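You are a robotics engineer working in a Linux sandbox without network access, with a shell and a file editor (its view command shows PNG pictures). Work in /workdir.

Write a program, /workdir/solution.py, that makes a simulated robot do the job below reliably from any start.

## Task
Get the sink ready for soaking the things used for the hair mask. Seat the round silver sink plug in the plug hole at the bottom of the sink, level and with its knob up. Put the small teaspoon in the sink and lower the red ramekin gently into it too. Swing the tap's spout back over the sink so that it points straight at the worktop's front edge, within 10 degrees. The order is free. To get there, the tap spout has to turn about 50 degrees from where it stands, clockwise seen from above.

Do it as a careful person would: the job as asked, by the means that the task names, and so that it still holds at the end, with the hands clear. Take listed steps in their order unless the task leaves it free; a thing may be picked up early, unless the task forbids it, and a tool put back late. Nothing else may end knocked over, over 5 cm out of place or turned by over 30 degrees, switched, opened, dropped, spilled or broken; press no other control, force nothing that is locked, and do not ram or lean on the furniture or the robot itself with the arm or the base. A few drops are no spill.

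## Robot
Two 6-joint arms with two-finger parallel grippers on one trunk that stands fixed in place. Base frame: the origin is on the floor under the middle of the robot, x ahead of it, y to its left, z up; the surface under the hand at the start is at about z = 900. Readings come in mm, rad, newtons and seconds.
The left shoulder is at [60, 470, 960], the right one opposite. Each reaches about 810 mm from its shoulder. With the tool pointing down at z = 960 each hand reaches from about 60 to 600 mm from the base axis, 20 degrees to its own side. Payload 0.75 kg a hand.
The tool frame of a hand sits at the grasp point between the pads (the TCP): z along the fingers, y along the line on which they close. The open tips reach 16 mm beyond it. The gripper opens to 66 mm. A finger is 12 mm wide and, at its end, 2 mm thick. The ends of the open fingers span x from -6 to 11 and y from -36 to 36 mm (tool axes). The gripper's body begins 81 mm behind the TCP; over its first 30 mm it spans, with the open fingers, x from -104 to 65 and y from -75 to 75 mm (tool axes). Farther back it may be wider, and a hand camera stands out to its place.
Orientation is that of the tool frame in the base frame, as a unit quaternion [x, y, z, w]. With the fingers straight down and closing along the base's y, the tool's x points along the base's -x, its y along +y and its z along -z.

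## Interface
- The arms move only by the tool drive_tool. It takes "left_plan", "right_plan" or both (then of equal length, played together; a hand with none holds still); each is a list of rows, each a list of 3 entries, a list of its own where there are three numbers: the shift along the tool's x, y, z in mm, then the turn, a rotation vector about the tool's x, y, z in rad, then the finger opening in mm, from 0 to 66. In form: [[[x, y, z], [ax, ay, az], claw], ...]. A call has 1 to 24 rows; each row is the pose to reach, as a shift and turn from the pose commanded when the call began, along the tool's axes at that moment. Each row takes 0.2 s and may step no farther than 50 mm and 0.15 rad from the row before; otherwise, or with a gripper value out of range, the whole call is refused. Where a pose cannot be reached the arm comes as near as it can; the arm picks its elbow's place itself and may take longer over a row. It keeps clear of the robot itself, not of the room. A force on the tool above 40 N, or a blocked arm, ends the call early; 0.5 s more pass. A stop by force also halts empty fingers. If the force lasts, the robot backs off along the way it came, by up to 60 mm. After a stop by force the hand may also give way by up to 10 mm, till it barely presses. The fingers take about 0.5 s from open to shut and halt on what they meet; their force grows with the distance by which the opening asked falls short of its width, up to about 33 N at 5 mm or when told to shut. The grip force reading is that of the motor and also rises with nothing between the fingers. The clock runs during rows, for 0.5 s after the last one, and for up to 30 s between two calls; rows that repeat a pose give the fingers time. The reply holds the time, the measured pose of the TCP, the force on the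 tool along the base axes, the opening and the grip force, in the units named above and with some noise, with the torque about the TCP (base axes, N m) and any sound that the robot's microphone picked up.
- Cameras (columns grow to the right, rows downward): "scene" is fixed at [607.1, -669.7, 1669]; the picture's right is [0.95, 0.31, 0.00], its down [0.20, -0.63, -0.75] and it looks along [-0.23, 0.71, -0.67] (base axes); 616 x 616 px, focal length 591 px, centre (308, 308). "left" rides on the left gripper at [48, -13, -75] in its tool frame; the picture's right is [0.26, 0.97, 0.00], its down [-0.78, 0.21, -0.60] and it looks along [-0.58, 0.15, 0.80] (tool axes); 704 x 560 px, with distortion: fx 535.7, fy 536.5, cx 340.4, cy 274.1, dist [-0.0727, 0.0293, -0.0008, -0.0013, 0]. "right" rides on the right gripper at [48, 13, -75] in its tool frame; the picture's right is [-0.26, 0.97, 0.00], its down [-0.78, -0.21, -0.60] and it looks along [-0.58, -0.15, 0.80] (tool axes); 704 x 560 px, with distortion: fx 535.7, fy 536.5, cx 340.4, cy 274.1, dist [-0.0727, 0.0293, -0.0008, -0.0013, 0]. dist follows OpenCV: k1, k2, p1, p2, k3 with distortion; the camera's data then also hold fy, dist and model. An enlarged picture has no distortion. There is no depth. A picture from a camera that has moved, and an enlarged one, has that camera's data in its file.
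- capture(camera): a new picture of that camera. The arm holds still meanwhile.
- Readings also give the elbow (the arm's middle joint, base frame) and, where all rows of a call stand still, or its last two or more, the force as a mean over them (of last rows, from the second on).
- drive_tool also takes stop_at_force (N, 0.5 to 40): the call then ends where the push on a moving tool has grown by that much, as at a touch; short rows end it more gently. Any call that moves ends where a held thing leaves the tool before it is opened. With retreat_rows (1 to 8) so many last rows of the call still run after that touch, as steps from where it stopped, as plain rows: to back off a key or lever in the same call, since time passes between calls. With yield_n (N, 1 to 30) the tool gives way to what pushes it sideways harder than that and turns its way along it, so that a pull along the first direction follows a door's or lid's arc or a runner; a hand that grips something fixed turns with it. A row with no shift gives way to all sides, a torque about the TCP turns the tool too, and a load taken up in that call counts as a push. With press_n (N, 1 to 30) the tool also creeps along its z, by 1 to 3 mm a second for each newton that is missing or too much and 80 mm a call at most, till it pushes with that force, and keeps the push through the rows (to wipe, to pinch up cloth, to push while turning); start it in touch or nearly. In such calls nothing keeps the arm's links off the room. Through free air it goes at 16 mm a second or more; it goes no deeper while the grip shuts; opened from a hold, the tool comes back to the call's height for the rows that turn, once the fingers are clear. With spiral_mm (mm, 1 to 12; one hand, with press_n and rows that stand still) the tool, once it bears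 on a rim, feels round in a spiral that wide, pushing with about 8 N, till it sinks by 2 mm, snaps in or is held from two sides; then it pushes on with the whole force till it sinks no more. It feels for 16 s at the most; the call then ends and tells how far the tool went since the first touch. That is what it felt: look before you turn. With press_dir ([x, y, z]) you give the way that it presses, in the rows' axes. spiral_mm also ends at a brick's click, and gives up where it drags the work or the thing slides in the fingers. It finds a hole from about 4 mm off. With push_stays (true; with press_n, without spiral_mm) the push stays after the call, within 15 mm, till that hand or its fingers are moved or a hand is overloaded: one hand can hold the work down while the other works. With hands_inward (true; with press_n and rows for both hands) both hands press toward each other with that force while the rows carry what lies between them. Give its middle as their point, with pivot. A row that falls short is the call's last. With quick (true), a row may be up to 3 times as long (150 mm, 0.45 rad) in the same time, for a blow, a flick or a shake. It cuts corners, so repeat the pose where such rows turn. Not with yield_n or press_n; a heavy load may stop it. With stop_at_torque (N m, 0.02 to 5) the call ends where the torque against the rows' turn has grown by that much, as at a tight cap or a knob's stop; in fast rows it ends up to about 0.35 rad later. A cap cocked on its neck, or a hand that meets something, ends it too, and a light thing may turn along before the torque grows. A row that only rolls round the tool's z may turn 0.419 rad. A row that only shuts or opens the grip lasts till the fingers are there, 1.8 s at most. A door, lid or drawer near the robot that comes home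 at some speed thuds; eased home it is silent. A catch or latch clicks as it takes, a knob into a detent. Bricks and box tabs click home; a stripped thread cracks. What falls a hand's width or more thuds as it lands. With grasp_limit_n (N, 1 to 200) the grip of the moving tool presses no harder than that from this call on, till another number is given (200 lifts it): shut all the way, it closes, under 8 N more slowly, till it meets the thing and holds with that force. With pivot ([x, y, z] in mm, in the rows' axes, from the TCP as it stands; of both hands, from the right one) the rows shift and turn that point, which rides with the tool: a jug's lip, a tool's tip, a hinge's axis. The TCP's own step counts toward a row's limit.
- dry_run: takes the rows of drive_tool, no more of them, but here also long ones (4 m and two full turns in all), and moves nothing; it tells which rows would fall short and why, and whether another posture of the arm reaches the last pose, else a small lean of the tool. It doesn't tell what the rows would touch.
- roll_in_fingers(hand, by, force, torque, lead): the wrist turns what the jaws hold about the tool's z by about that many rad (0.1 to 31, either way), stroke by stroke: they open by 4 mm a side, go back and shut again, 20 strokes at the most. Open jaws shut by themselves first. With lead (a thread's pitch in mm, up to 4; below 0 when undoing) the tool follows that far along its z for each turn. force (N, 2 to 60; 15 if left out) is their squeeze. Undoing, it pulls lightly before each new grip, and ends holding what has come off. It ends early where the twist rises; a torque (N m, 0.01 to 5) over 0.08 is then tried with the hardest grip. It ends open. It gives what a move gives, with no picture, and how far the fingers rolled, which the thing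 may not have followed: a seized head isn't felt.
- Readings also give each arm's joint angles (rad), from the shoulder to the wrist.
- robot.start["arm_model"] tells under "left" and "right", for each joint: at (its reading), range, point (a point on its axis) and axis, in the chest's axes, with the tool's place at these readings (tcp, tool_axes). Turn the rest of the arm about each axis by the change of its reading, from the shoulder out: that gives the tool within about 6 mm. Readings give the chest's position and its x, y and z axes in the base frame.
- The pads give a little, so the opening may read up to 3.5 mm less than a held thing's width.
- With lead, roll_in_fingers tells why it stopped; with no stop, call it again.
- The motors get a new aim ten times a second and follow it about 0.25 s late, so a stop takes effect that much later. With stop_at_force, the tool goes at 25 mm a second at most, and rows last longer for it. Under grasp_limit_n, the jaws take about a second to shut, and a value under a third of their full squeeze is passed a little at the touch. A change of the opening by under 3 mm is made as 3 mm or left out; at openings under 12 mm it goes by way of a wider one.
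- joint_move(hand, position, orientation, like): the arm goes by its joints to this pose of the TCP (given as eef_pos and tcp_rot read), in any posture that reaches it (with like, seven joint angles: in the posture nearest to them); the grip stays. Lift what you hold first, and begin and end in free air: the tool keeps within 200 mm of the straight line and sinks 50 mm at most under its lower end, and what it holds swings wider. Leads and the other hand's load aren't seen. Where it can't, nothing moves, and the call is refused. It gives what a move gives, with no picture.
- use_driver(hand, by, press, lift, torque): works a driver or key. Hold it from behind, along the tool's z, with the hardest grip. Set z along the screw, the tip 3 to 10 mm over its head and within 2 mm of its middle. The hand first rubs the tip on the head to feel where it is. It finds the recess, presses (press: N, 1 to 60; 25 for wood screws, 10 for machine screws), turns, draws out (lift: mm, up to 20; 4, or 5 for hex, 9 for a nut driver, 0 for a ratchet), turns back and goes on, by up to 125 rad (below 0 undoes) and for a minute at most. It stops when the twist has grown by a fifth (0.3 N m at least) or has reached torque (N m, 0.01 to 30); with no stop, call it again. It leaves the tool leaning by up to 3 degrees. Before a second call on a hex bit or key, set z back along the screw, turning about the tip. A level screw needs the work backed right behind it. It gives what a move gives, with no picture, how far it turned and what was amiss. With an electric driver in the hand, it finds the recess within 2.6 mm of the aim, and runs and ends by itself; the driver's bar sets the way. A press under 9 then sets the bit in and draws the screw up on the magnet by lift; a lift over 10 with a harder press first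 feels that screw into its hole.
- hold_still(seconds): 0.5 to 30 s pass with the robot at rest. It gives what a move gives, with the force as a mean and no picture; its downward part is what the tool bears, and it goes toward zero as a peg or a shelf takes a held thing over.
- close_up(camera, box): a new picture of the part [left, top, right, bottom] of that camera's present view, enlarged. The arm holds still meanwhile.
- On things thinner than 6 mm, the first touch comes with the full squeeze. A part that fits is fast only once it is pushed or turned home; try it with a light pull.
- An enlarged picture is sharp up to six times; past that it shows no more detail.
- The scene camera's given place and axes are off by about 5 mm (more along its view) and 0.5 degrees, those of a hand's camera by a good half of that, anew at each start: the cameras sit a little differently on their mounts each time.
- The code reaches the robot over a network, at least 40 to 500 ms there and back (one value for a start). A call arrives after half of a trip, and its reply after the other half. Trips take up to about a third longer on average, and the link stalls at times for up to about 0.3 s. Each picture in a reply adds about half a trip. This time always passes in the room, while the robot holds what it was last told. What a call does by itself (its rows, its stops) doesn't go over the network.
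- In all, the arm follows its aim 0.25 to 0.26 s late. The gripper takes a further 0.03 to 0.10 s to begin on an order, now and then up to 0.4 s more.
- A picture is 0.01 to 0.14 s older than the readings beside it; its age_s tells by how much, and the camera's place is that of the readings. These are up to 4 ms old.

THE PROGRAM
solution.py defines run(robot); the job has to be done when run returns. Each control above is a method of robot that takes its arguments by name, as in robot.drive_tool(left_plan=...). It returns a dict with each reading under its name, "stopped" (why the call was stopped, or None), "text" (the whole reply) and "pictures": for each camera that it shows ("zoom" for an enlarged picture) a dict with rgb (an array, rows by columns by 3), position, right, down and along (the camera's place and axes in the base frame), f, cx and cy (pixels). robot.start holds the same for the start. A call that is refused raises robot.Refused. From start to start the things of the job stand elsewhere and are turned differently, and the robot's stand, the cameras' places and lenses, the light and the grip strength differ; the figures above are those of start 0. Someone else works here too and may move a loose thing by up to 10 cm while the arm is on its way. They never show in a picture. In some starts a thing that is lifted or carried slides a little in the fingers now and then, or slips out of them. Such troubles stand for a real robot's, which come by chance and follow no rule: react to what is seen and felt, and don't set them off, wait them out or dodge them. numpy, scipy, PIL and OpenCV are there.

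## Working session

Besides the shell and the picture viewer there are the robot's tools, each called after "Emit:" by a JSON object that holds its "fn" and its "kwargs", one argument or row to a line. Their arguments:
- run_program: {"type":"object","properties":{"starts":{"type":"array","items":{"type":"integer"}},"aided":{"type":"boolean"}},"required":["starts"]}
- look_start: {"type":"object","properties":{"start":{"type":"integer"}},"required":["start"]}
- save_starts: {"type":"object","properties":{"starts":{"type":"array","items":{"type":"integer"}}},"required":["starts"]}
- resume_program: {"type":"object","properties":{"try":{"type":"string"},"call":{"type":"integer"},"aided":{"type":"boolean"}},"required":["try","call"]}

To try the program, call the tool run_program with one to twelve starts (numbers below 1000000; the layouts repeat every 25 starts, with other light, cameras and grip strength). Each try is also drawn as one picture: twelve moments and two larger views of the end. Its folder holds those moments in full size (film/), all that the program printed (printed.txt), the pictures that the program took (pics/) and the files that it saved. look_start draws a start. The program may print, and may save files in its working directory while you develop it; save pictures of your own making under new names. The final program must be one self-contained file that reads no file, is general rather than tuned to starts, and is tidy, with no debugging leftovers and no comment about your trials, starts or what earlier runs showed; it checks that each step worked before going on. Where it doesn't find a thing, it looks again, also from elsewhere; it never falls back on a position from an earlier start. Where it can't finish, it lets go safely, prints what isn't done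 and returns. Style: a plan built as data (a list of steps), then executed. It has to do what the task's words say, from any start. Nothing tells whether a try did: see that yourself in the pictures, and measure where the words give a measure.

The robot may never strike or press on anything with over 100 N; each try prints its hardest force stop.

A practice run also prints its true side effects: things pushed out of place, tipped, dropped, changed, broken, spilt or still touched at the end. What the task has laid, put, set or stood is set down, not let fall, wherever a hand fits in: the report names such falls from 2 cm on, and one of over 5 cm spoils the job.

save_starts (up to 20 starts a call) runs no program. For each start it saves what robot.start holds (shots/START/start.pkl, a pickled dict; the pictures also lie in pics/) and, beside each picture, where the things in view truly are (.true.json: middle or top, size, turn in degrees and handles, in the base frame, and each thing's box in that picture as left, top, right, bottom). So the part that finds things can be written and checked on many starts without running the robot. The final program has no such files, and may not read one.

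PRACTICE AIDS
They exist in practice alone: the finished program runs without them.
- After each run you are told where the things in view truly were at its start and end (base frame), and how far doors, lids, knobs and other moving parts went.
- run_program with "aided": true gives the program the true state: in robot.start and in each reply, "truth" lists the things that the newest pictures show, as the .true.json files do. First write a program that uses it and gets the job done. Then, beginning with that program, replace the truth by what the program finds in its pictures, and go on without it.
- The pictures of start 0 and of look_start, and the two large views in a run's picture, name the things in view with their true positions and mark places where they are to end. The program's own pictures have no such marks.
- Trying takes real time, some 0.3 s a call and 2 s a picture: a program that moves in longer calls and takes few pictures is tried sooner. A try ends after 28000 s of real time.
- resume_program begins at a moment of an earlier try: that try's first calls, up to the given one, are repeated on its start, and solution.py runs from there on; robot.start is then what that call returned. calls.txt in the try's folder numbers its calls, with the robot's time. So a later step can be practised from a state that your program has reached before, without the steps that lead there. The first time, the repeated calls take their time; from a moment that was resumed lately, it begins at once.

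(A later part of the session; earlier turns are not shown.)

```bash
        self.left, self.right = Hand(robot, "left"), Hand(robot, "right")
        self.sink = None
        self.seen = {}

    # -- finding

    def scene(self):
        return View(self.robot.capture(camera="scene")["pictures"]["scene"])

    def scene_close_up(self, scene, point, size):
        """An enlarged scene picture, this many mm across, or None if the point is out of view."""
        uv, limits = scene.project(point), np.array(scene.rgb.shape[1::-1])
        half = min(size / 2 * scene.focal[0] / np.linalg.norm(point - scene.eye), limits.min() / 2)
        if np.any(np.abs(uv - limits / 2) > limits / 2 + half / 2):
            return None
        uv = np.clip(uv, half, limits - half)
        box = [int(c) for c in np.r_[uv - half, uv + half]]
        return View(self.robot.close_up(camera="scene", box=box)["pictures"]["zoom"])

    def look_at(self, hand, point, distance, yaw=None):
        """A picture of a point from the most upright pose that is free and within reach."""
        yaw = hand.heading(point) if yaw is None else yaw
        for farther, tilt, swing in itertools.product((0, 80, 160), (0, 10, 20, 30, 40), (0, 30, -30, 60, -60)):
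            axes = pointing(yaw + rad(swing), rad(tilt))
            place = hand.viewpoint(point, distance + farther, axes)
            if hand.reaches(place, axes) and (self.sink is None or self.sink.clearance(place, axes) > 15):
                hand.travel(place, axes)
                return hand.look()
        raise Setback("there is no free place to look from")

    def find_sink(self):
        """Find the sink by its rim, then the plug hole from close by."""
        middle, half = np.array([600.0, 200.0, WORKTOP_Z - SINK_DEPTH]), (250, 400)
        views = [self.scene] + [lambda y=y: self.look_at(self.left, np.array([480.0, y, WORKTOP_Z]), 360)
                                for y in (350, 200)]
        self.sink = None
        for take in views:
            view = take()
            guess = view.search(SINK_OUTLINE, middle, half, rad(np.arange(-20, 21, 2)), (1,), 1, step=4, least=0.4)[0]
            pose, value = view.fit(SINK_OUTLINE, guess, (4, 0.5, 0.002, 0.015), least=0.35)
            print(f"sink {pose.round(2)} {value:.2f}")
            if value > 0.35:
                self.sink = Sink(at_height(pose, middle[2]), pose[5])
                if self.find_hole():
                    return
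                self.sink = None
        raise Setback("the sink was not found")

    def find_hole(self):
        hole = self.sink.hole
        for distance, half in ((330, 60), (160, 30), (125, 12)):
            view = self.look_at(self.left, hole, distance)
            guess = view.search(DRAIN_OUTLINE, hole, (half, half), (0,), (0.92, 0.96, 1, 1.04, 1.08), 1)[0]
            pose, value = view.fit(DRAIN_OUTLINE, guess, (1.5, 4, 0.03, 0))
            print(f"hole {pose.round(2)} {value:.2f}")
            if value < 0.6:
                return False
            hole = pose[:3]
        self.sink.hole = hole
        return True

    def worktop_patches(self):
        """The middles of the patches of worktop in front of the sink and beside it."""
        return [at_height(self.sink.point(x, y), WORKTOP_Z) for x, y in
                ((-280, 200), (-280, 30), (-280, -140), (-270, -310), (-270, -480), (-140, -340), (-140, -480))]

    def survey(self, things):
        """Note where the scene camera shows these things on the worktop."""
        scene, best = self.scene(), {}
        for patch in self.worktop_patches():
            view = self.scene_close_up(scene, patch, 330)
            for thing in things if view else ():
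                pose, value = view.find(thing, patch, (85, 95))
                if value > best.get(thing, 0.5):
                    best[thing], self.seen[thing] = value, at_level(pose, view, WORKTOP_Z)
        print("survey", [(t.name, self.seen[t].round(1), round(v, 2)) for t, v in best.items()])
        return set(best)

    def hand_for(self, thing, pose):
        return self.left if self.sink.holds(pose) or self.grasp(self.left, thing, pose) else self.right

    def confirm(self, thing, half=70):
        """Look from close by where the thing was last seen; tell whether it is there."""
        pose = self.seen[thing]
        support = self.sink.hole[2] if self.sink.holds(pose) else WORKTOP_Z
        point = at_height(pose, support)
        hand = self.hand_for(thing, pose)
        self.make_room(hand)
        view = self.look_at(hand, point + thing.height / 2 * UP, 230)
        pose, value = view.find(thing, point, (half, half))
        print(f"confirm {thing.name} {pose.round(2)} {value:.2f}")
        if value > 0.6:
            self.seen[thing] = pose
        return value > 0.6

    def locate(self, thing):
        """Find a thing: where it was, in the scene picture, or by searching with the hands."""
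        if thing in self.seen and self.confirm(thing):
            return
        last = self.seen.get(thing)
        self.make_room(None)
        if self.survey([thing]) and self.confirm(thing):
            return
        patches = self.worktop_patches() + [self.sink.point(x, y) for x in (-110, 50) for y in (-130, 0, 130)]
        if last is not None:
            patches.sort(key=lambda patch: apart(patch, last))
        for patch in patches:
            hand = self.left if apart(patch, self.left.shoulder) < 660 else self.right
            self.make_room(hand)
            try:
                view = self.look_at(hand, patch, 320)
            except Setback:
                continue
            pose, value = view.find(thing, patch, (110, 110))
            print(f"scan {patch.round()} {pose.round(2)} {value:.2f}")
            if value > 0.5:
                self.seen[thing] = pose
                if self.confirm(thing):
                    return
        self.seen.pop(thing, None)
        raise Setback(f"the {thing.name} was not found")

    # -- handling

    def park(self, hand):
        if hand.gap != OPEN:
            hand.set_gap(OPEN)
        if np.linalg.norm(hand.at - hand.home[0]) > 30:
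            hand.travel(*hand.home)

    def make_room(self, worker):
        for hand in (self.left, self.right):
            if hand is not worker:
                self.park(hand)

    @staticmethod
    def grip_place(hand, thing, pose, yaw, tilt):
        """The TCP's pose for holding a thing with the tool at this heading and tilt."""
        axes = pointing(yaw, tilt)
        foot = about_z(yaw if thing.is_round else pose[5]) @ np.multiply(thing.grip_point, [1, hand.sign, 1])
        return pose[:3] - foot - axes @ [4, 0, 16.5], axes

    def grasp(self, hand, thing, pose):
        """The most upright (heading, tilt) in which this hand can take the thing, or None."""
        straight = hand.heading(pose[:3])
        if not thing.is_round:
            turns = sorted((wrap(pose[5] - straight), wrap(pose[5] + np.pi - straight)), key=abs)
            turns = [turn for turn in turns if abs(turn) < rad(140)]
        elif self.sink.holds(pose):
            turns = rad([0, 30, -30, 60, -60, 90, -90, 120, -120])
        else:
            turns = hand.sign * rad([0, 20, 40, 60])
        for tilt, turn in itertools.product(rad([0, 7, 14, 20]), turns):
            place, axes = self.grip_place(hand, thing, pose, straight + turn, tilt)
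            if hand.reaches(place, axes) and hand.reaches(place - thing.hover * axes[:, 2], axes) \
                    and (not self.sink.holds(pose) or self.sink.clearance(place, axes) > 8):
                return straight + turn, tilt
        return None

    def remeasure(self, hand, thing, half):
        """Measure the thing again from where the hand is."""
        pose = self.seen[thing]
        if not thing.is_round:
            pose = level_pose(at_height(pose, self.sink.hole[2] if self.sink.holds(pose) else WORKTOP_Z), pose[5])
        found, value = hand.look().find(thing, pose[:3], (half, half), pose[5] + rad(np.arange(-12, 13, 3)))
        print(f"near {thing.name} {found.round(2)} {value:.2f}")
        if value < 0.55:
            raise Setback(f"the {thing.name} is not where it was")
        self.seen[thing] = found
        return found

    def pick(self, hand, thing):
        """Take the thing from where it was seen; returns its foot and its x axis in the tool frame."""
        pose = self.seen[thing]
        choice = self.grasp(hand, thing, pose)
        if choice is None:
            raise Setback(f"the {thing.name} is out of reach")
        yaw, tilt = choice
        print("grasp", hand.side, np.degrees([yaw - hand.heading(pose[:3]), tilt]).round())
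        place, axes = self.grip_place(hand, thing, pose, yaw, tilt)
        hand.travel(place - thing.hover * axes[:, 2], axes)
        for half in (30, 15, 15):
            before, pose = pose, self.remeasure(hand, thing, half)
            if not thing.is_round:
                yaw += wrap(pose[5] - before[5])
            place, axes = self.grip_place(hand, thing, pose, yaw, tilt)
            hover = place - thing.hover * axes[:, 2]
            if np.linalg.norm(np.cross(hover - hand.at, axes[:, 2])) < 2.5 and abs(wrap(pose[5] - before[5])) < 0.05:
                break
            hand.move(hand.aim[0] + hover - hand.at, axes, step=15)
            hand.settle(hover, height=5)
        if thing.grip_gap != hand.gap:
            hand.set_gap(thing.grip_gap)
        if thing is SPOON:
            hand.nudge(place + 12 * UP - hand.at)
            hand.settle(place + 12 * UP, height=5)
            hand.feel_down(place[2])
        else:
            hand.nudge(place - 8 * axes[:, 2] - hand.at)
            place, axes = self.grip_place(hand, thing, self.remeasure(hand, thing, 10), yaw, tilt)
            hand.settle(place, height=2)
        hand.grip(thing.grip_width)
        pose = self.seen[thing]
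        print("gripped", hand.opening, (hand.at - place).round(1))
        return Hold(thing, yaw, tilt, pose[5] - yaw)

    def carry_height(self, thing, start, end):
        """How high the thing's foot is carried to pass over what lies along the way."""
        way = np.linspace(start, end, 20)
        span = max(abs(x) + radius for x, radius in thing.footprint)
        near = [other.height for other, pose in self.seen.items() if other is not thing
                and not self.sink.holds(pose) and min(apart(p, pose) for p in way) < span + 70]
        return WORKTOP_Z + max([16] + near) + 16

    def carry(self, hand, hold, target, yaw):
        """Lift the held thing, take it across and lower it till it hangs just over the target."""
        thing, pose = hold.thing, self.seen[hold.thing]
        goal = level_pose(target, yaw + hold.twist)
        place, axes = self.grip_place(hand, thing, goal, yaw, hold.tilt)
        over_foot = place[2] - target[2]
        if self.sink.holds(pose):
            hand.rise(place[2] + 30)
            hand.move(at_height(place, hand.aim[0][2]), axes, step=20)
        else:
            hand.rise(self.carry_height(thing, pose[:3], target) + over_foot)
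            self.check_hold(hand, thing)
            hand.move(hand.within_reach(at_height(place, hand.aim[0][2]), axes), axes, step=26)
            self.seen[thing] = goal
            hand.move(place + 30 * UP, step=22)
        self.check_hold(hand, thing)
        self.seen[thing] = goal
        return place

    @staticmethod
    def check_hold(hand, thing):
        """The teaspoon may turn on edge, and then is too thin for the opening to tell."""
        if thing is not SPOON and hand.opening < thing.grip_width[0] / 2:
            hand.holding = False
            raise Slipped("it slipped out of the fingers")

    @staticmethod
    def set_down(hand, thing, place):
        """Lower the held thing till it stands, let go and draw the fingers out."""
        hand.settle(at_height(place, hand.at[2]), height=6)
        hand.nudge((place[2] + 14 - hand.at[2]) * UP, step=6)
        hand.settle(at_height(place, hand.at[2]), across=2, height=6)
        hand.feel_down(place[2])
        print("set down", (hand.at - place).round(1), hand.opening)
        hand.set_gap(max(hand.opening, 5) + 22)
        hand.nudge(-15 * hand.axes[:, 2], step=6)
        hand.nudge(-(thing.hover + 8) * hand.axes[:, 2])
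        hand.set_gap(OPEN)

    def free_spot(self, hold):
        """A place on the sink's floor, and a heading, with room for the thing and the gripper."""
        thing, hand = hold.thing, self.left
        taken = [(self.sink.hole, 46)] + [
            (pose[:3] + x * about_z(pose[5])[:, 0], radius) for other, pose in self.seen.items()
            if other is not thing and self.sink.holds(pose) for x, radius in other.footprint]
        options = []
        for x, y, yaw in itertools.product(range(-135, 61, 15), range(-160, 161, 15), rad([-40, -25, -10, 5, 20])):
            goal = level_pose(self.sink.point(x, y), yaw + hold.twist)
            place, axes = self.grip_place(hand, thing, goal, yaw, hold.tilt)
            if hand.reaches(place + 70 * UP, axes):
                room = self.sink.clearance(place, axes)
                for along, radius in thing.footprint:
                    middle = goal[:3] + along * about_z(goal[5])[:, 0]
                    room = min([room, self.sink.inside(middle, FLOOR) - radius]
                               + [apart(middle, other) - radius - size for other, size in taken])
                options.append((apart((x, y), thing.spot) + 20 * abs(yaw) - 10 * min(room, 35), room, goal[:3], yaw))
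        _, room, target, yaw = min(options, key=lambda option: option[0])
        print("spot", self.sink.local(target).round(), np.degrees(yaw), round(room))
        if room < 5:
            raise Setback(f"there is no room for the {thing.name} in the sink")
        return target, yaw

    def hand_across(self, thing):
        """The right hand sets the thing down beside the sink, where the left can take it."""
        hold = self.pick(self.right, thing)
        target = at_height(self.sink.point(FRONT_EDGE + 65, FLANGE[2] - 58), WORKTOP_Z)
        yaw = self.right.heading(target) - rad(30)
        while not self.right.reaches(*self.grip_place(
                self.right, thing, level_pose(target + 55 * UP, yaw + hold.twist), yaw, hold.tilt)):
            target = target - 10 * about_z(self.sink.yaw)[:, 1]
        self.set_down(self.right, thing, self.carry(self.right, hold, target, yaw))

    def fetch(self, thing):
        """Find the thing and get it into the left hand's reach."""
        self.locate(thing)
        if self.hand_for(thing, self.seen[thing]) is self.right:
            self.make_room(self.right)
            self.hand_across(thing)
            self.locate(thing)
        self.make_room(self.left)

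    # -- the steps

    def plug_offset(self):
        """How far the plug, level and knob up, lies from the hole's middle; None if it is not there."""
        hole = self.sink.hole
        view = self.look_at(self.left, hole, 160)
        rim, rim_value = view.fit(DRAIN_RIM, view.search(DRAIN_RIM, hole, (12, 12), (0,), (0.97, 1, 1.03), 1)[0],
                                  (1.5, 3, 0.03, 0))
        if rim_value > 0.55:
            hole = rim[:3]
        guesses = view.search(PLUG.outline[70:], hole, (20, 20), (0,), (1,), 2)
        guesses += [level_pose(hole + [x, y, 0]) for x in (-3, 3) for y in (-3, 3)]
        pose, value = max((view.fit(PLUG.outline, guess, (2.5, 1.5, 0.03, 0)) for guess in guesses),
                          key=lambda found: found[1])
        print(f"seat rim {rim.round(2)} {rim_value:.2f} plug {(pose - level_pose(hole)).round(2)} {value:.2f}")
        if value < 0.45:
            return None
        self.seen[PLUG] = pose
        return apart(pose, hole)

    def seat_plug(self):
        self.fetch(PLUG)
        for tolerance in (PLUG_SEATED, PLUG_SEATED, PLUG_ACCEPTED):
            hand = self.left
            hold = self.pick(hand, PLUG)
            place = self.carry(hand, hold, self.sink.hole, hand.heading(self.sink.hole))
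            nominal = hand.at + hand.axes @ (self.sink.hole - place) @ np.eye(3) * 0 + self.sink.hole - place
            held, value = hand.look().fit(PLUG.outline, level_pose(nominal), (2.5, 2.5, 0.05, 0), least=0.35)
            print(f"held {(held - level_pose(nominal)).round(2)} {value:.2f}")
            if value > 0.45:
                place = place - (held[:3] - nominal)
            self.set_down(hand, PLUG, place)
            offset = self.plug_offset()
            if offset is None:
                raise Setback("the plug is not in its hole")
            if offset <= tolerance:
                return
        raise Setback(f"the plug lies {offset:.0f} mm off its hole")

    def check_plug(self):
        offset = self.plug_offset()
        if offset is None or offset > PLUG_ACCEPTED:
            self.seat_plug()

    def put_in_sink(self, thing):
        self.fetch(thing)
        if not self.sink.holds(self.seen[thing]):
            hold = self.pick(self.left, thing)
            self.set_down(self.left, thing, self.carry(self.left, hold, *self.free_spot(hold)))
            if not self.confirm(thing, 40):
                raise Setback(f"the {thing.name} does not show in the sink")

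    def measure_spout(self, expected):
        """The spout's angle from straight, seen from in front of the tap."""
        hand, pivot = self.left, self.sink.point(*TAP_PIVOT)
        for distance, aside in ((400, 0), (360, -25), (420, 25)):
            target = self.sink.spout(expected, np.array([110.0, 0.0, SPOUT_GRIP_Z]))
            axes = pointing(self.sink.yaw + rad(-12 + aside / 2), rad(55))
            hand.travel(hand.viewpoint(target, distance - 60, axes), axes)
            view = hand.look()
            sight = about_z(bearing(pivot - view.eye))
            poses = np.array([level_pose(pivot + sight @ [0, y, z], self.sink.yaw + np.pi + rad(a))
                              for y in range(-45, 46, 5) for z in range(-45, 46, 9) for a in range(-70, 71, 2)])
            values = view.match(SPOUT_OUTLINE, poses, 3, least=0.6)
            pose, value = max((view.fit(SPOUT_OUTLINE, poses[k], (3, 4, 0.02, 0.03), least=0.6)
                               for k in np.argsort(-values)[:12:4]), key=lambda found: found[1])
            end = pose[:3] + Rotation.from_rotvec(pose[3:] * [1, 1, 0]).apply(
                about_z(pose[5]) @ [SPOUT_RADIUS, 0, SPOUT_GRIP_Z])
            angle = wrap(pose[5] - np.pi - self.sink.yaw - bearing(pose[:3] - view.eye) + bearing(pivot - view.eye))
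            print(f"spout {np.degrees(angle):.1f} {(pose - level_pose(pivot)).round(2)} {value:.2f}")
            if value > 0.45:
                return angle
        raise Setback("the spout was not found")

    def turn_spout(self, angle):
        """Grip the spout above its nozzle and lead it along its arc till it is straight."""
        hand, grip = self.left, np.array([SPOUT_RADIUS, 0.0, SPOUT_GRIP_Z])
        end = self.sink.spout(angle, grip)
        axes = pointing(hand.heading(end), rad(68))
        pose = level_pose(self.sink.point(*TAP_PIVOT), self.sink.yaw + np.pi + angle)
        hand.move(end - 70 * axes[:, 2] - 15 * UP, axes)
        view = hand.look()
        shifts = [level_pose(axes @ [x, y, 0]) for x in range(-20, 21, 4) for y in range(-24, 25, 1)]
        guess = pose + shifts[view.match(SPOUT_OUTLINE, pose + shifts, 5).argmax()]
        found, value = view.fit(SPOUT_OUTLINE, guess, (2, 4, 0.01, 0.01))
        shift = found[:3] + Rotation.from_rotvec(found[3:] * [1, 1, 0]).apply(about_z(found[5]) @ grip) - end
        print(f"spout near {shift.round(1)} {value:.2f}")
        if value > 0.45:
            end = end + shift
        place = end + 5 * axes[:, 2]
        hand.move(place - 35 * axes[:, 2], step=15)
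        hand.move(place, step=10)
        hand.settle(place, across=3, height=5)
        hand.grip((16, 30))
        slack = hand.at - self.sink.spout(angle, grip)
        print("spout grip", hand.opening, slack.round(1))
        path = []
        for share in np.linspace(0, 1, int(abs(angle) * SPOUT_RADIUS / 7) + 2)[1:]:
            point = self.sink.spout(angle * (1 - share), grip) + (1 - share) * slack * [1, 1, 0] + slack[2] * UP
            axes = pointing(hand.heading(point), rad(68))
            path.append((point + 5 * share * axes[:, 2] * [1, 1, 0], axes))
        try:
            hand.drive(path)
            print("spout end", hand.opening, self.sink.local(hand.at).round(1), hand.force)
        finally:
            hand.move(hand.at, hand.axes)
            hand.set_gap(OPEN)
            hand.nudge(-80 * hand.axes[:, 2], step=20)

    def swing_spout(self):
        angle = self.measure_spout(SPOUT_TURN)
        for _ in range(3):
            self.turn_spout(angle)
            angle = self.measure_spout(0.0)
            if abs(angle) <= SPOUT_STRAIGHT:
                return
        raise Setback(f"the spout is {np.degrees(angle):.0f} degrees off")

    def let_go(self):
        """After a setback: set down what is held, open the fingers and draw them clear."""
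        for hand in (self.left, self.right):
            try:
                if hand.holding:
                    over_sink = self.sink.inside(hand.at, BOWL) > 0
                    support = self.sink.hole[2] if over_sink else WORKTOP_Z
                    hand.nudge(min(0, support + 70 - hand.at[2]) * UP)
                    hand.feel_down(support + 17)
            except Setback as setback:
                print(f"While setting down: {setback}")
            if hand.gap != OPEN:
                hand.set_gap(max(hand.gap, hand.opening + 20) if hand.gap > 40 else min(OPEN, hand.opening + 20))
            if np.linalg.norm(hand.at - hand.home[0]) > 30:
                hand.move(hand.within_reach(hand.aim[0] - 50 * hand.axes[:, 2], hand.aim[1]), step=15)
                hand.set_gap(OPEN)


@dataclass
class Hold:
    thing: Thing
    yaw: float
    tilt: float
    twist: float


def at_level(pose, view, z):
    """The pose slid along the line of sight to a known height."""
    return level_pose(view.eye + (pose[:3] - view.eye) * (z - view.eye[2]) / (pose[2] - view.eye[2]), pose[5])


@dataclass(frozen=True)
class Step:
    goal: str
    action: callable
    arguments: tuple = ()
    tries: int = 6
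    needed: bool = False    # nothing after it can be done without it


PLAN = [
    Step("find the sink and its plug hole", Job.find_sink, tries=2, needed=True),
    Step("clear the scene camera's view", Job.make_room, (None,)),
    Step("look over the worktop", Job.survey, ([PLUG, SPOON, RAMEKIN],)),
    Step("seat the plug in the plug hole", Job.seat_plug),
    Step("put the teaspoon in the sink", Job.put_in_sink, (SPOON,)),
    Step("lower the red ramekin into the sink", Job.put_in_sink, (RAMEKIN,)),
    Step("see that the plug is still seated", Job.check_plug, tries=2),
    Step("swing the spout straight", Job.swing_spout, tries=3),
    Step("take the hands clear", Job.make_room, (None,)),
]


def attempt(job, step):
    for _ in range(step.tries):
        try:
            step.action(job, *step.arguments)
            return True
        except (Setback, job.robot.Refused) as setback:
            print(f"Setback while trying to {step.goal}: {setback}")
        try:
            job.let_go()
        except (Setback, job.robot.Refused) as setback:
            print(f"Setback while letting go: {setback}")
    return False


def run(robot):
    job, undone = Job(robot), []
    for number, step in enumerate(PLAN):
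        if attempt(job, step):
            print(f"Done: {step.goal}")
        elif step.needed:
            undone += PLAN[number:]
            break
        else:
            undone.append(step)
    for step in undone:
        print(f"Not done: {step.goal}")
E
cat > dev/hook.py <<'E'


import builtins, pickle, time, traceback
np.set_printoptions(suppress=True, linewidth=200)
_LOG = []
def print(*a, **k):
    with open('out.txt', 'a') as f: builtins.print(f'[{len(_LOG)}]', *a, file=f, **k)
class _Proxy:
    def __init__(s, r): s._r = r; s.start = r.start; s.Refused = r.Refused
    def __getattr__(s, n):
        def f(**k):
            r = getattr(s._r, n)(**k)
            _LOG.append((n, k, {a: b for a, b in r.items() if a != 'text'}))
            return r
        return f
_run = run
def run(robot):
    t = time.process_time()
    try: _run(_Proxy(robot))
    except Exception: print(traceback.format_exc()); raise
    finally:
        print('cpu', round(time.process_time() - t))
        pickle.dump((robot.start, _LOG), open('log.pkl', 'wb'))
E
cat > /tmp/a.py <<'E'
import sys,time; sys.path.insert(0,'/workdir/dev')
from main import *; from rect import start,truth
import pickle
np.set_printoptions(precision=1,suppress=True,linewidth=200)
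o=[]
t=time.time()
for i in range(40):
    s=start(i);T=truth(i); view=View(s['pictures']['scene']); hole=np.array(T['tap spout']['pivot'])-[205,0,262]
    middle, half = np.array([600.0, 200.0, 730]), (250, 400)
    guess = view.search(SINK_OUTLINE, middle, half, rad(np.arange(-20, 21, 2)), (1,), 1, step=4, least=0.4)[0]
    pose, value = view.fit(SINK_OUTLINE, guess, (4, 0.5, 0.002, 0.015), least=0.35)
    o.append([*(pose[:2]-hole[:2]),np.degrees(pose[5]),value*100])
o=np.array(o); print(o.mean(0),o.min(0),o.max(0),(time.time()-t)/40)
for run in ['005_start0','006_start3','006_start13','006_start18','006_start19']:
    s,log=pickle.load(open(f'runs/{run}/log.pkl','rb')); T={x['name']:x for x in reversed(s['truth']) if not(x['name']=='ramekin' and x['centre'][1]<-290)}
    hole=np.array(T['tap spout']['pivot'])-[205,0,262]
    for th,n in((PLUG,'plug'),(SPOON,'teaspoon'),(RAMEKIN,'ramekin')):
        out=[]; t=time.time()
        for y,(tag,r) in zip((-400,-200,0,200),log):
            p,v=View(r['pictures']['zoom']).find(th,hole+[-280,y,170],(85,105)); out.append(f'{v:.2f}@{apart(p,T[n]["centre"]):.0f}')
        print(n[:4],*out,end=' | ')
    print()
E
python3 /tmp/a.py
```

```text
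[ 0.8  1.1  0.2 67.9] [-20.5 -21.   -0.9  47.4] [34.6 18.2  1.3 82. ] 0.3154956579208374
plug 0.39@174 0.78@16 0.18@99 0.25@561 | teas 0.41@290 0.57@213 0.75@14 0.43@171 | rame 0.98@12 0.00@236 0.00@340 0.00@463 | 
plug 0.38@171 0.82@7 0.19@195 0.20@440 | teas 0.53@475 0.70@75 0.82@11 0.55@129 | rame 1.00@8 0.00@208 0.00@321 0.00@486 | 
plug 0.07@259 0.31@123 0.83@2 0.18@300 | teas 0.55@685 0.62@475 0.61@275 0.85@3 | rame 0.00@145 0.99@4 0.00@123 0.00@335 | 
plug 0.45@218 0.83@6 0.14@132 0.30@477 | teas 0.51@385 0.53@369 0.83@5 0.80@6 | rame 0.99@5 0.00@240 0.00@198 0.00@401 | 
plug 0.38@226 0.70@2 0.14@179 0.30@592 | teas 0.43@326 0.59@297 0.81@1 0.52@111 | rame 0.98@1 0.00@238 0.00@434 0.00@749 | 
```

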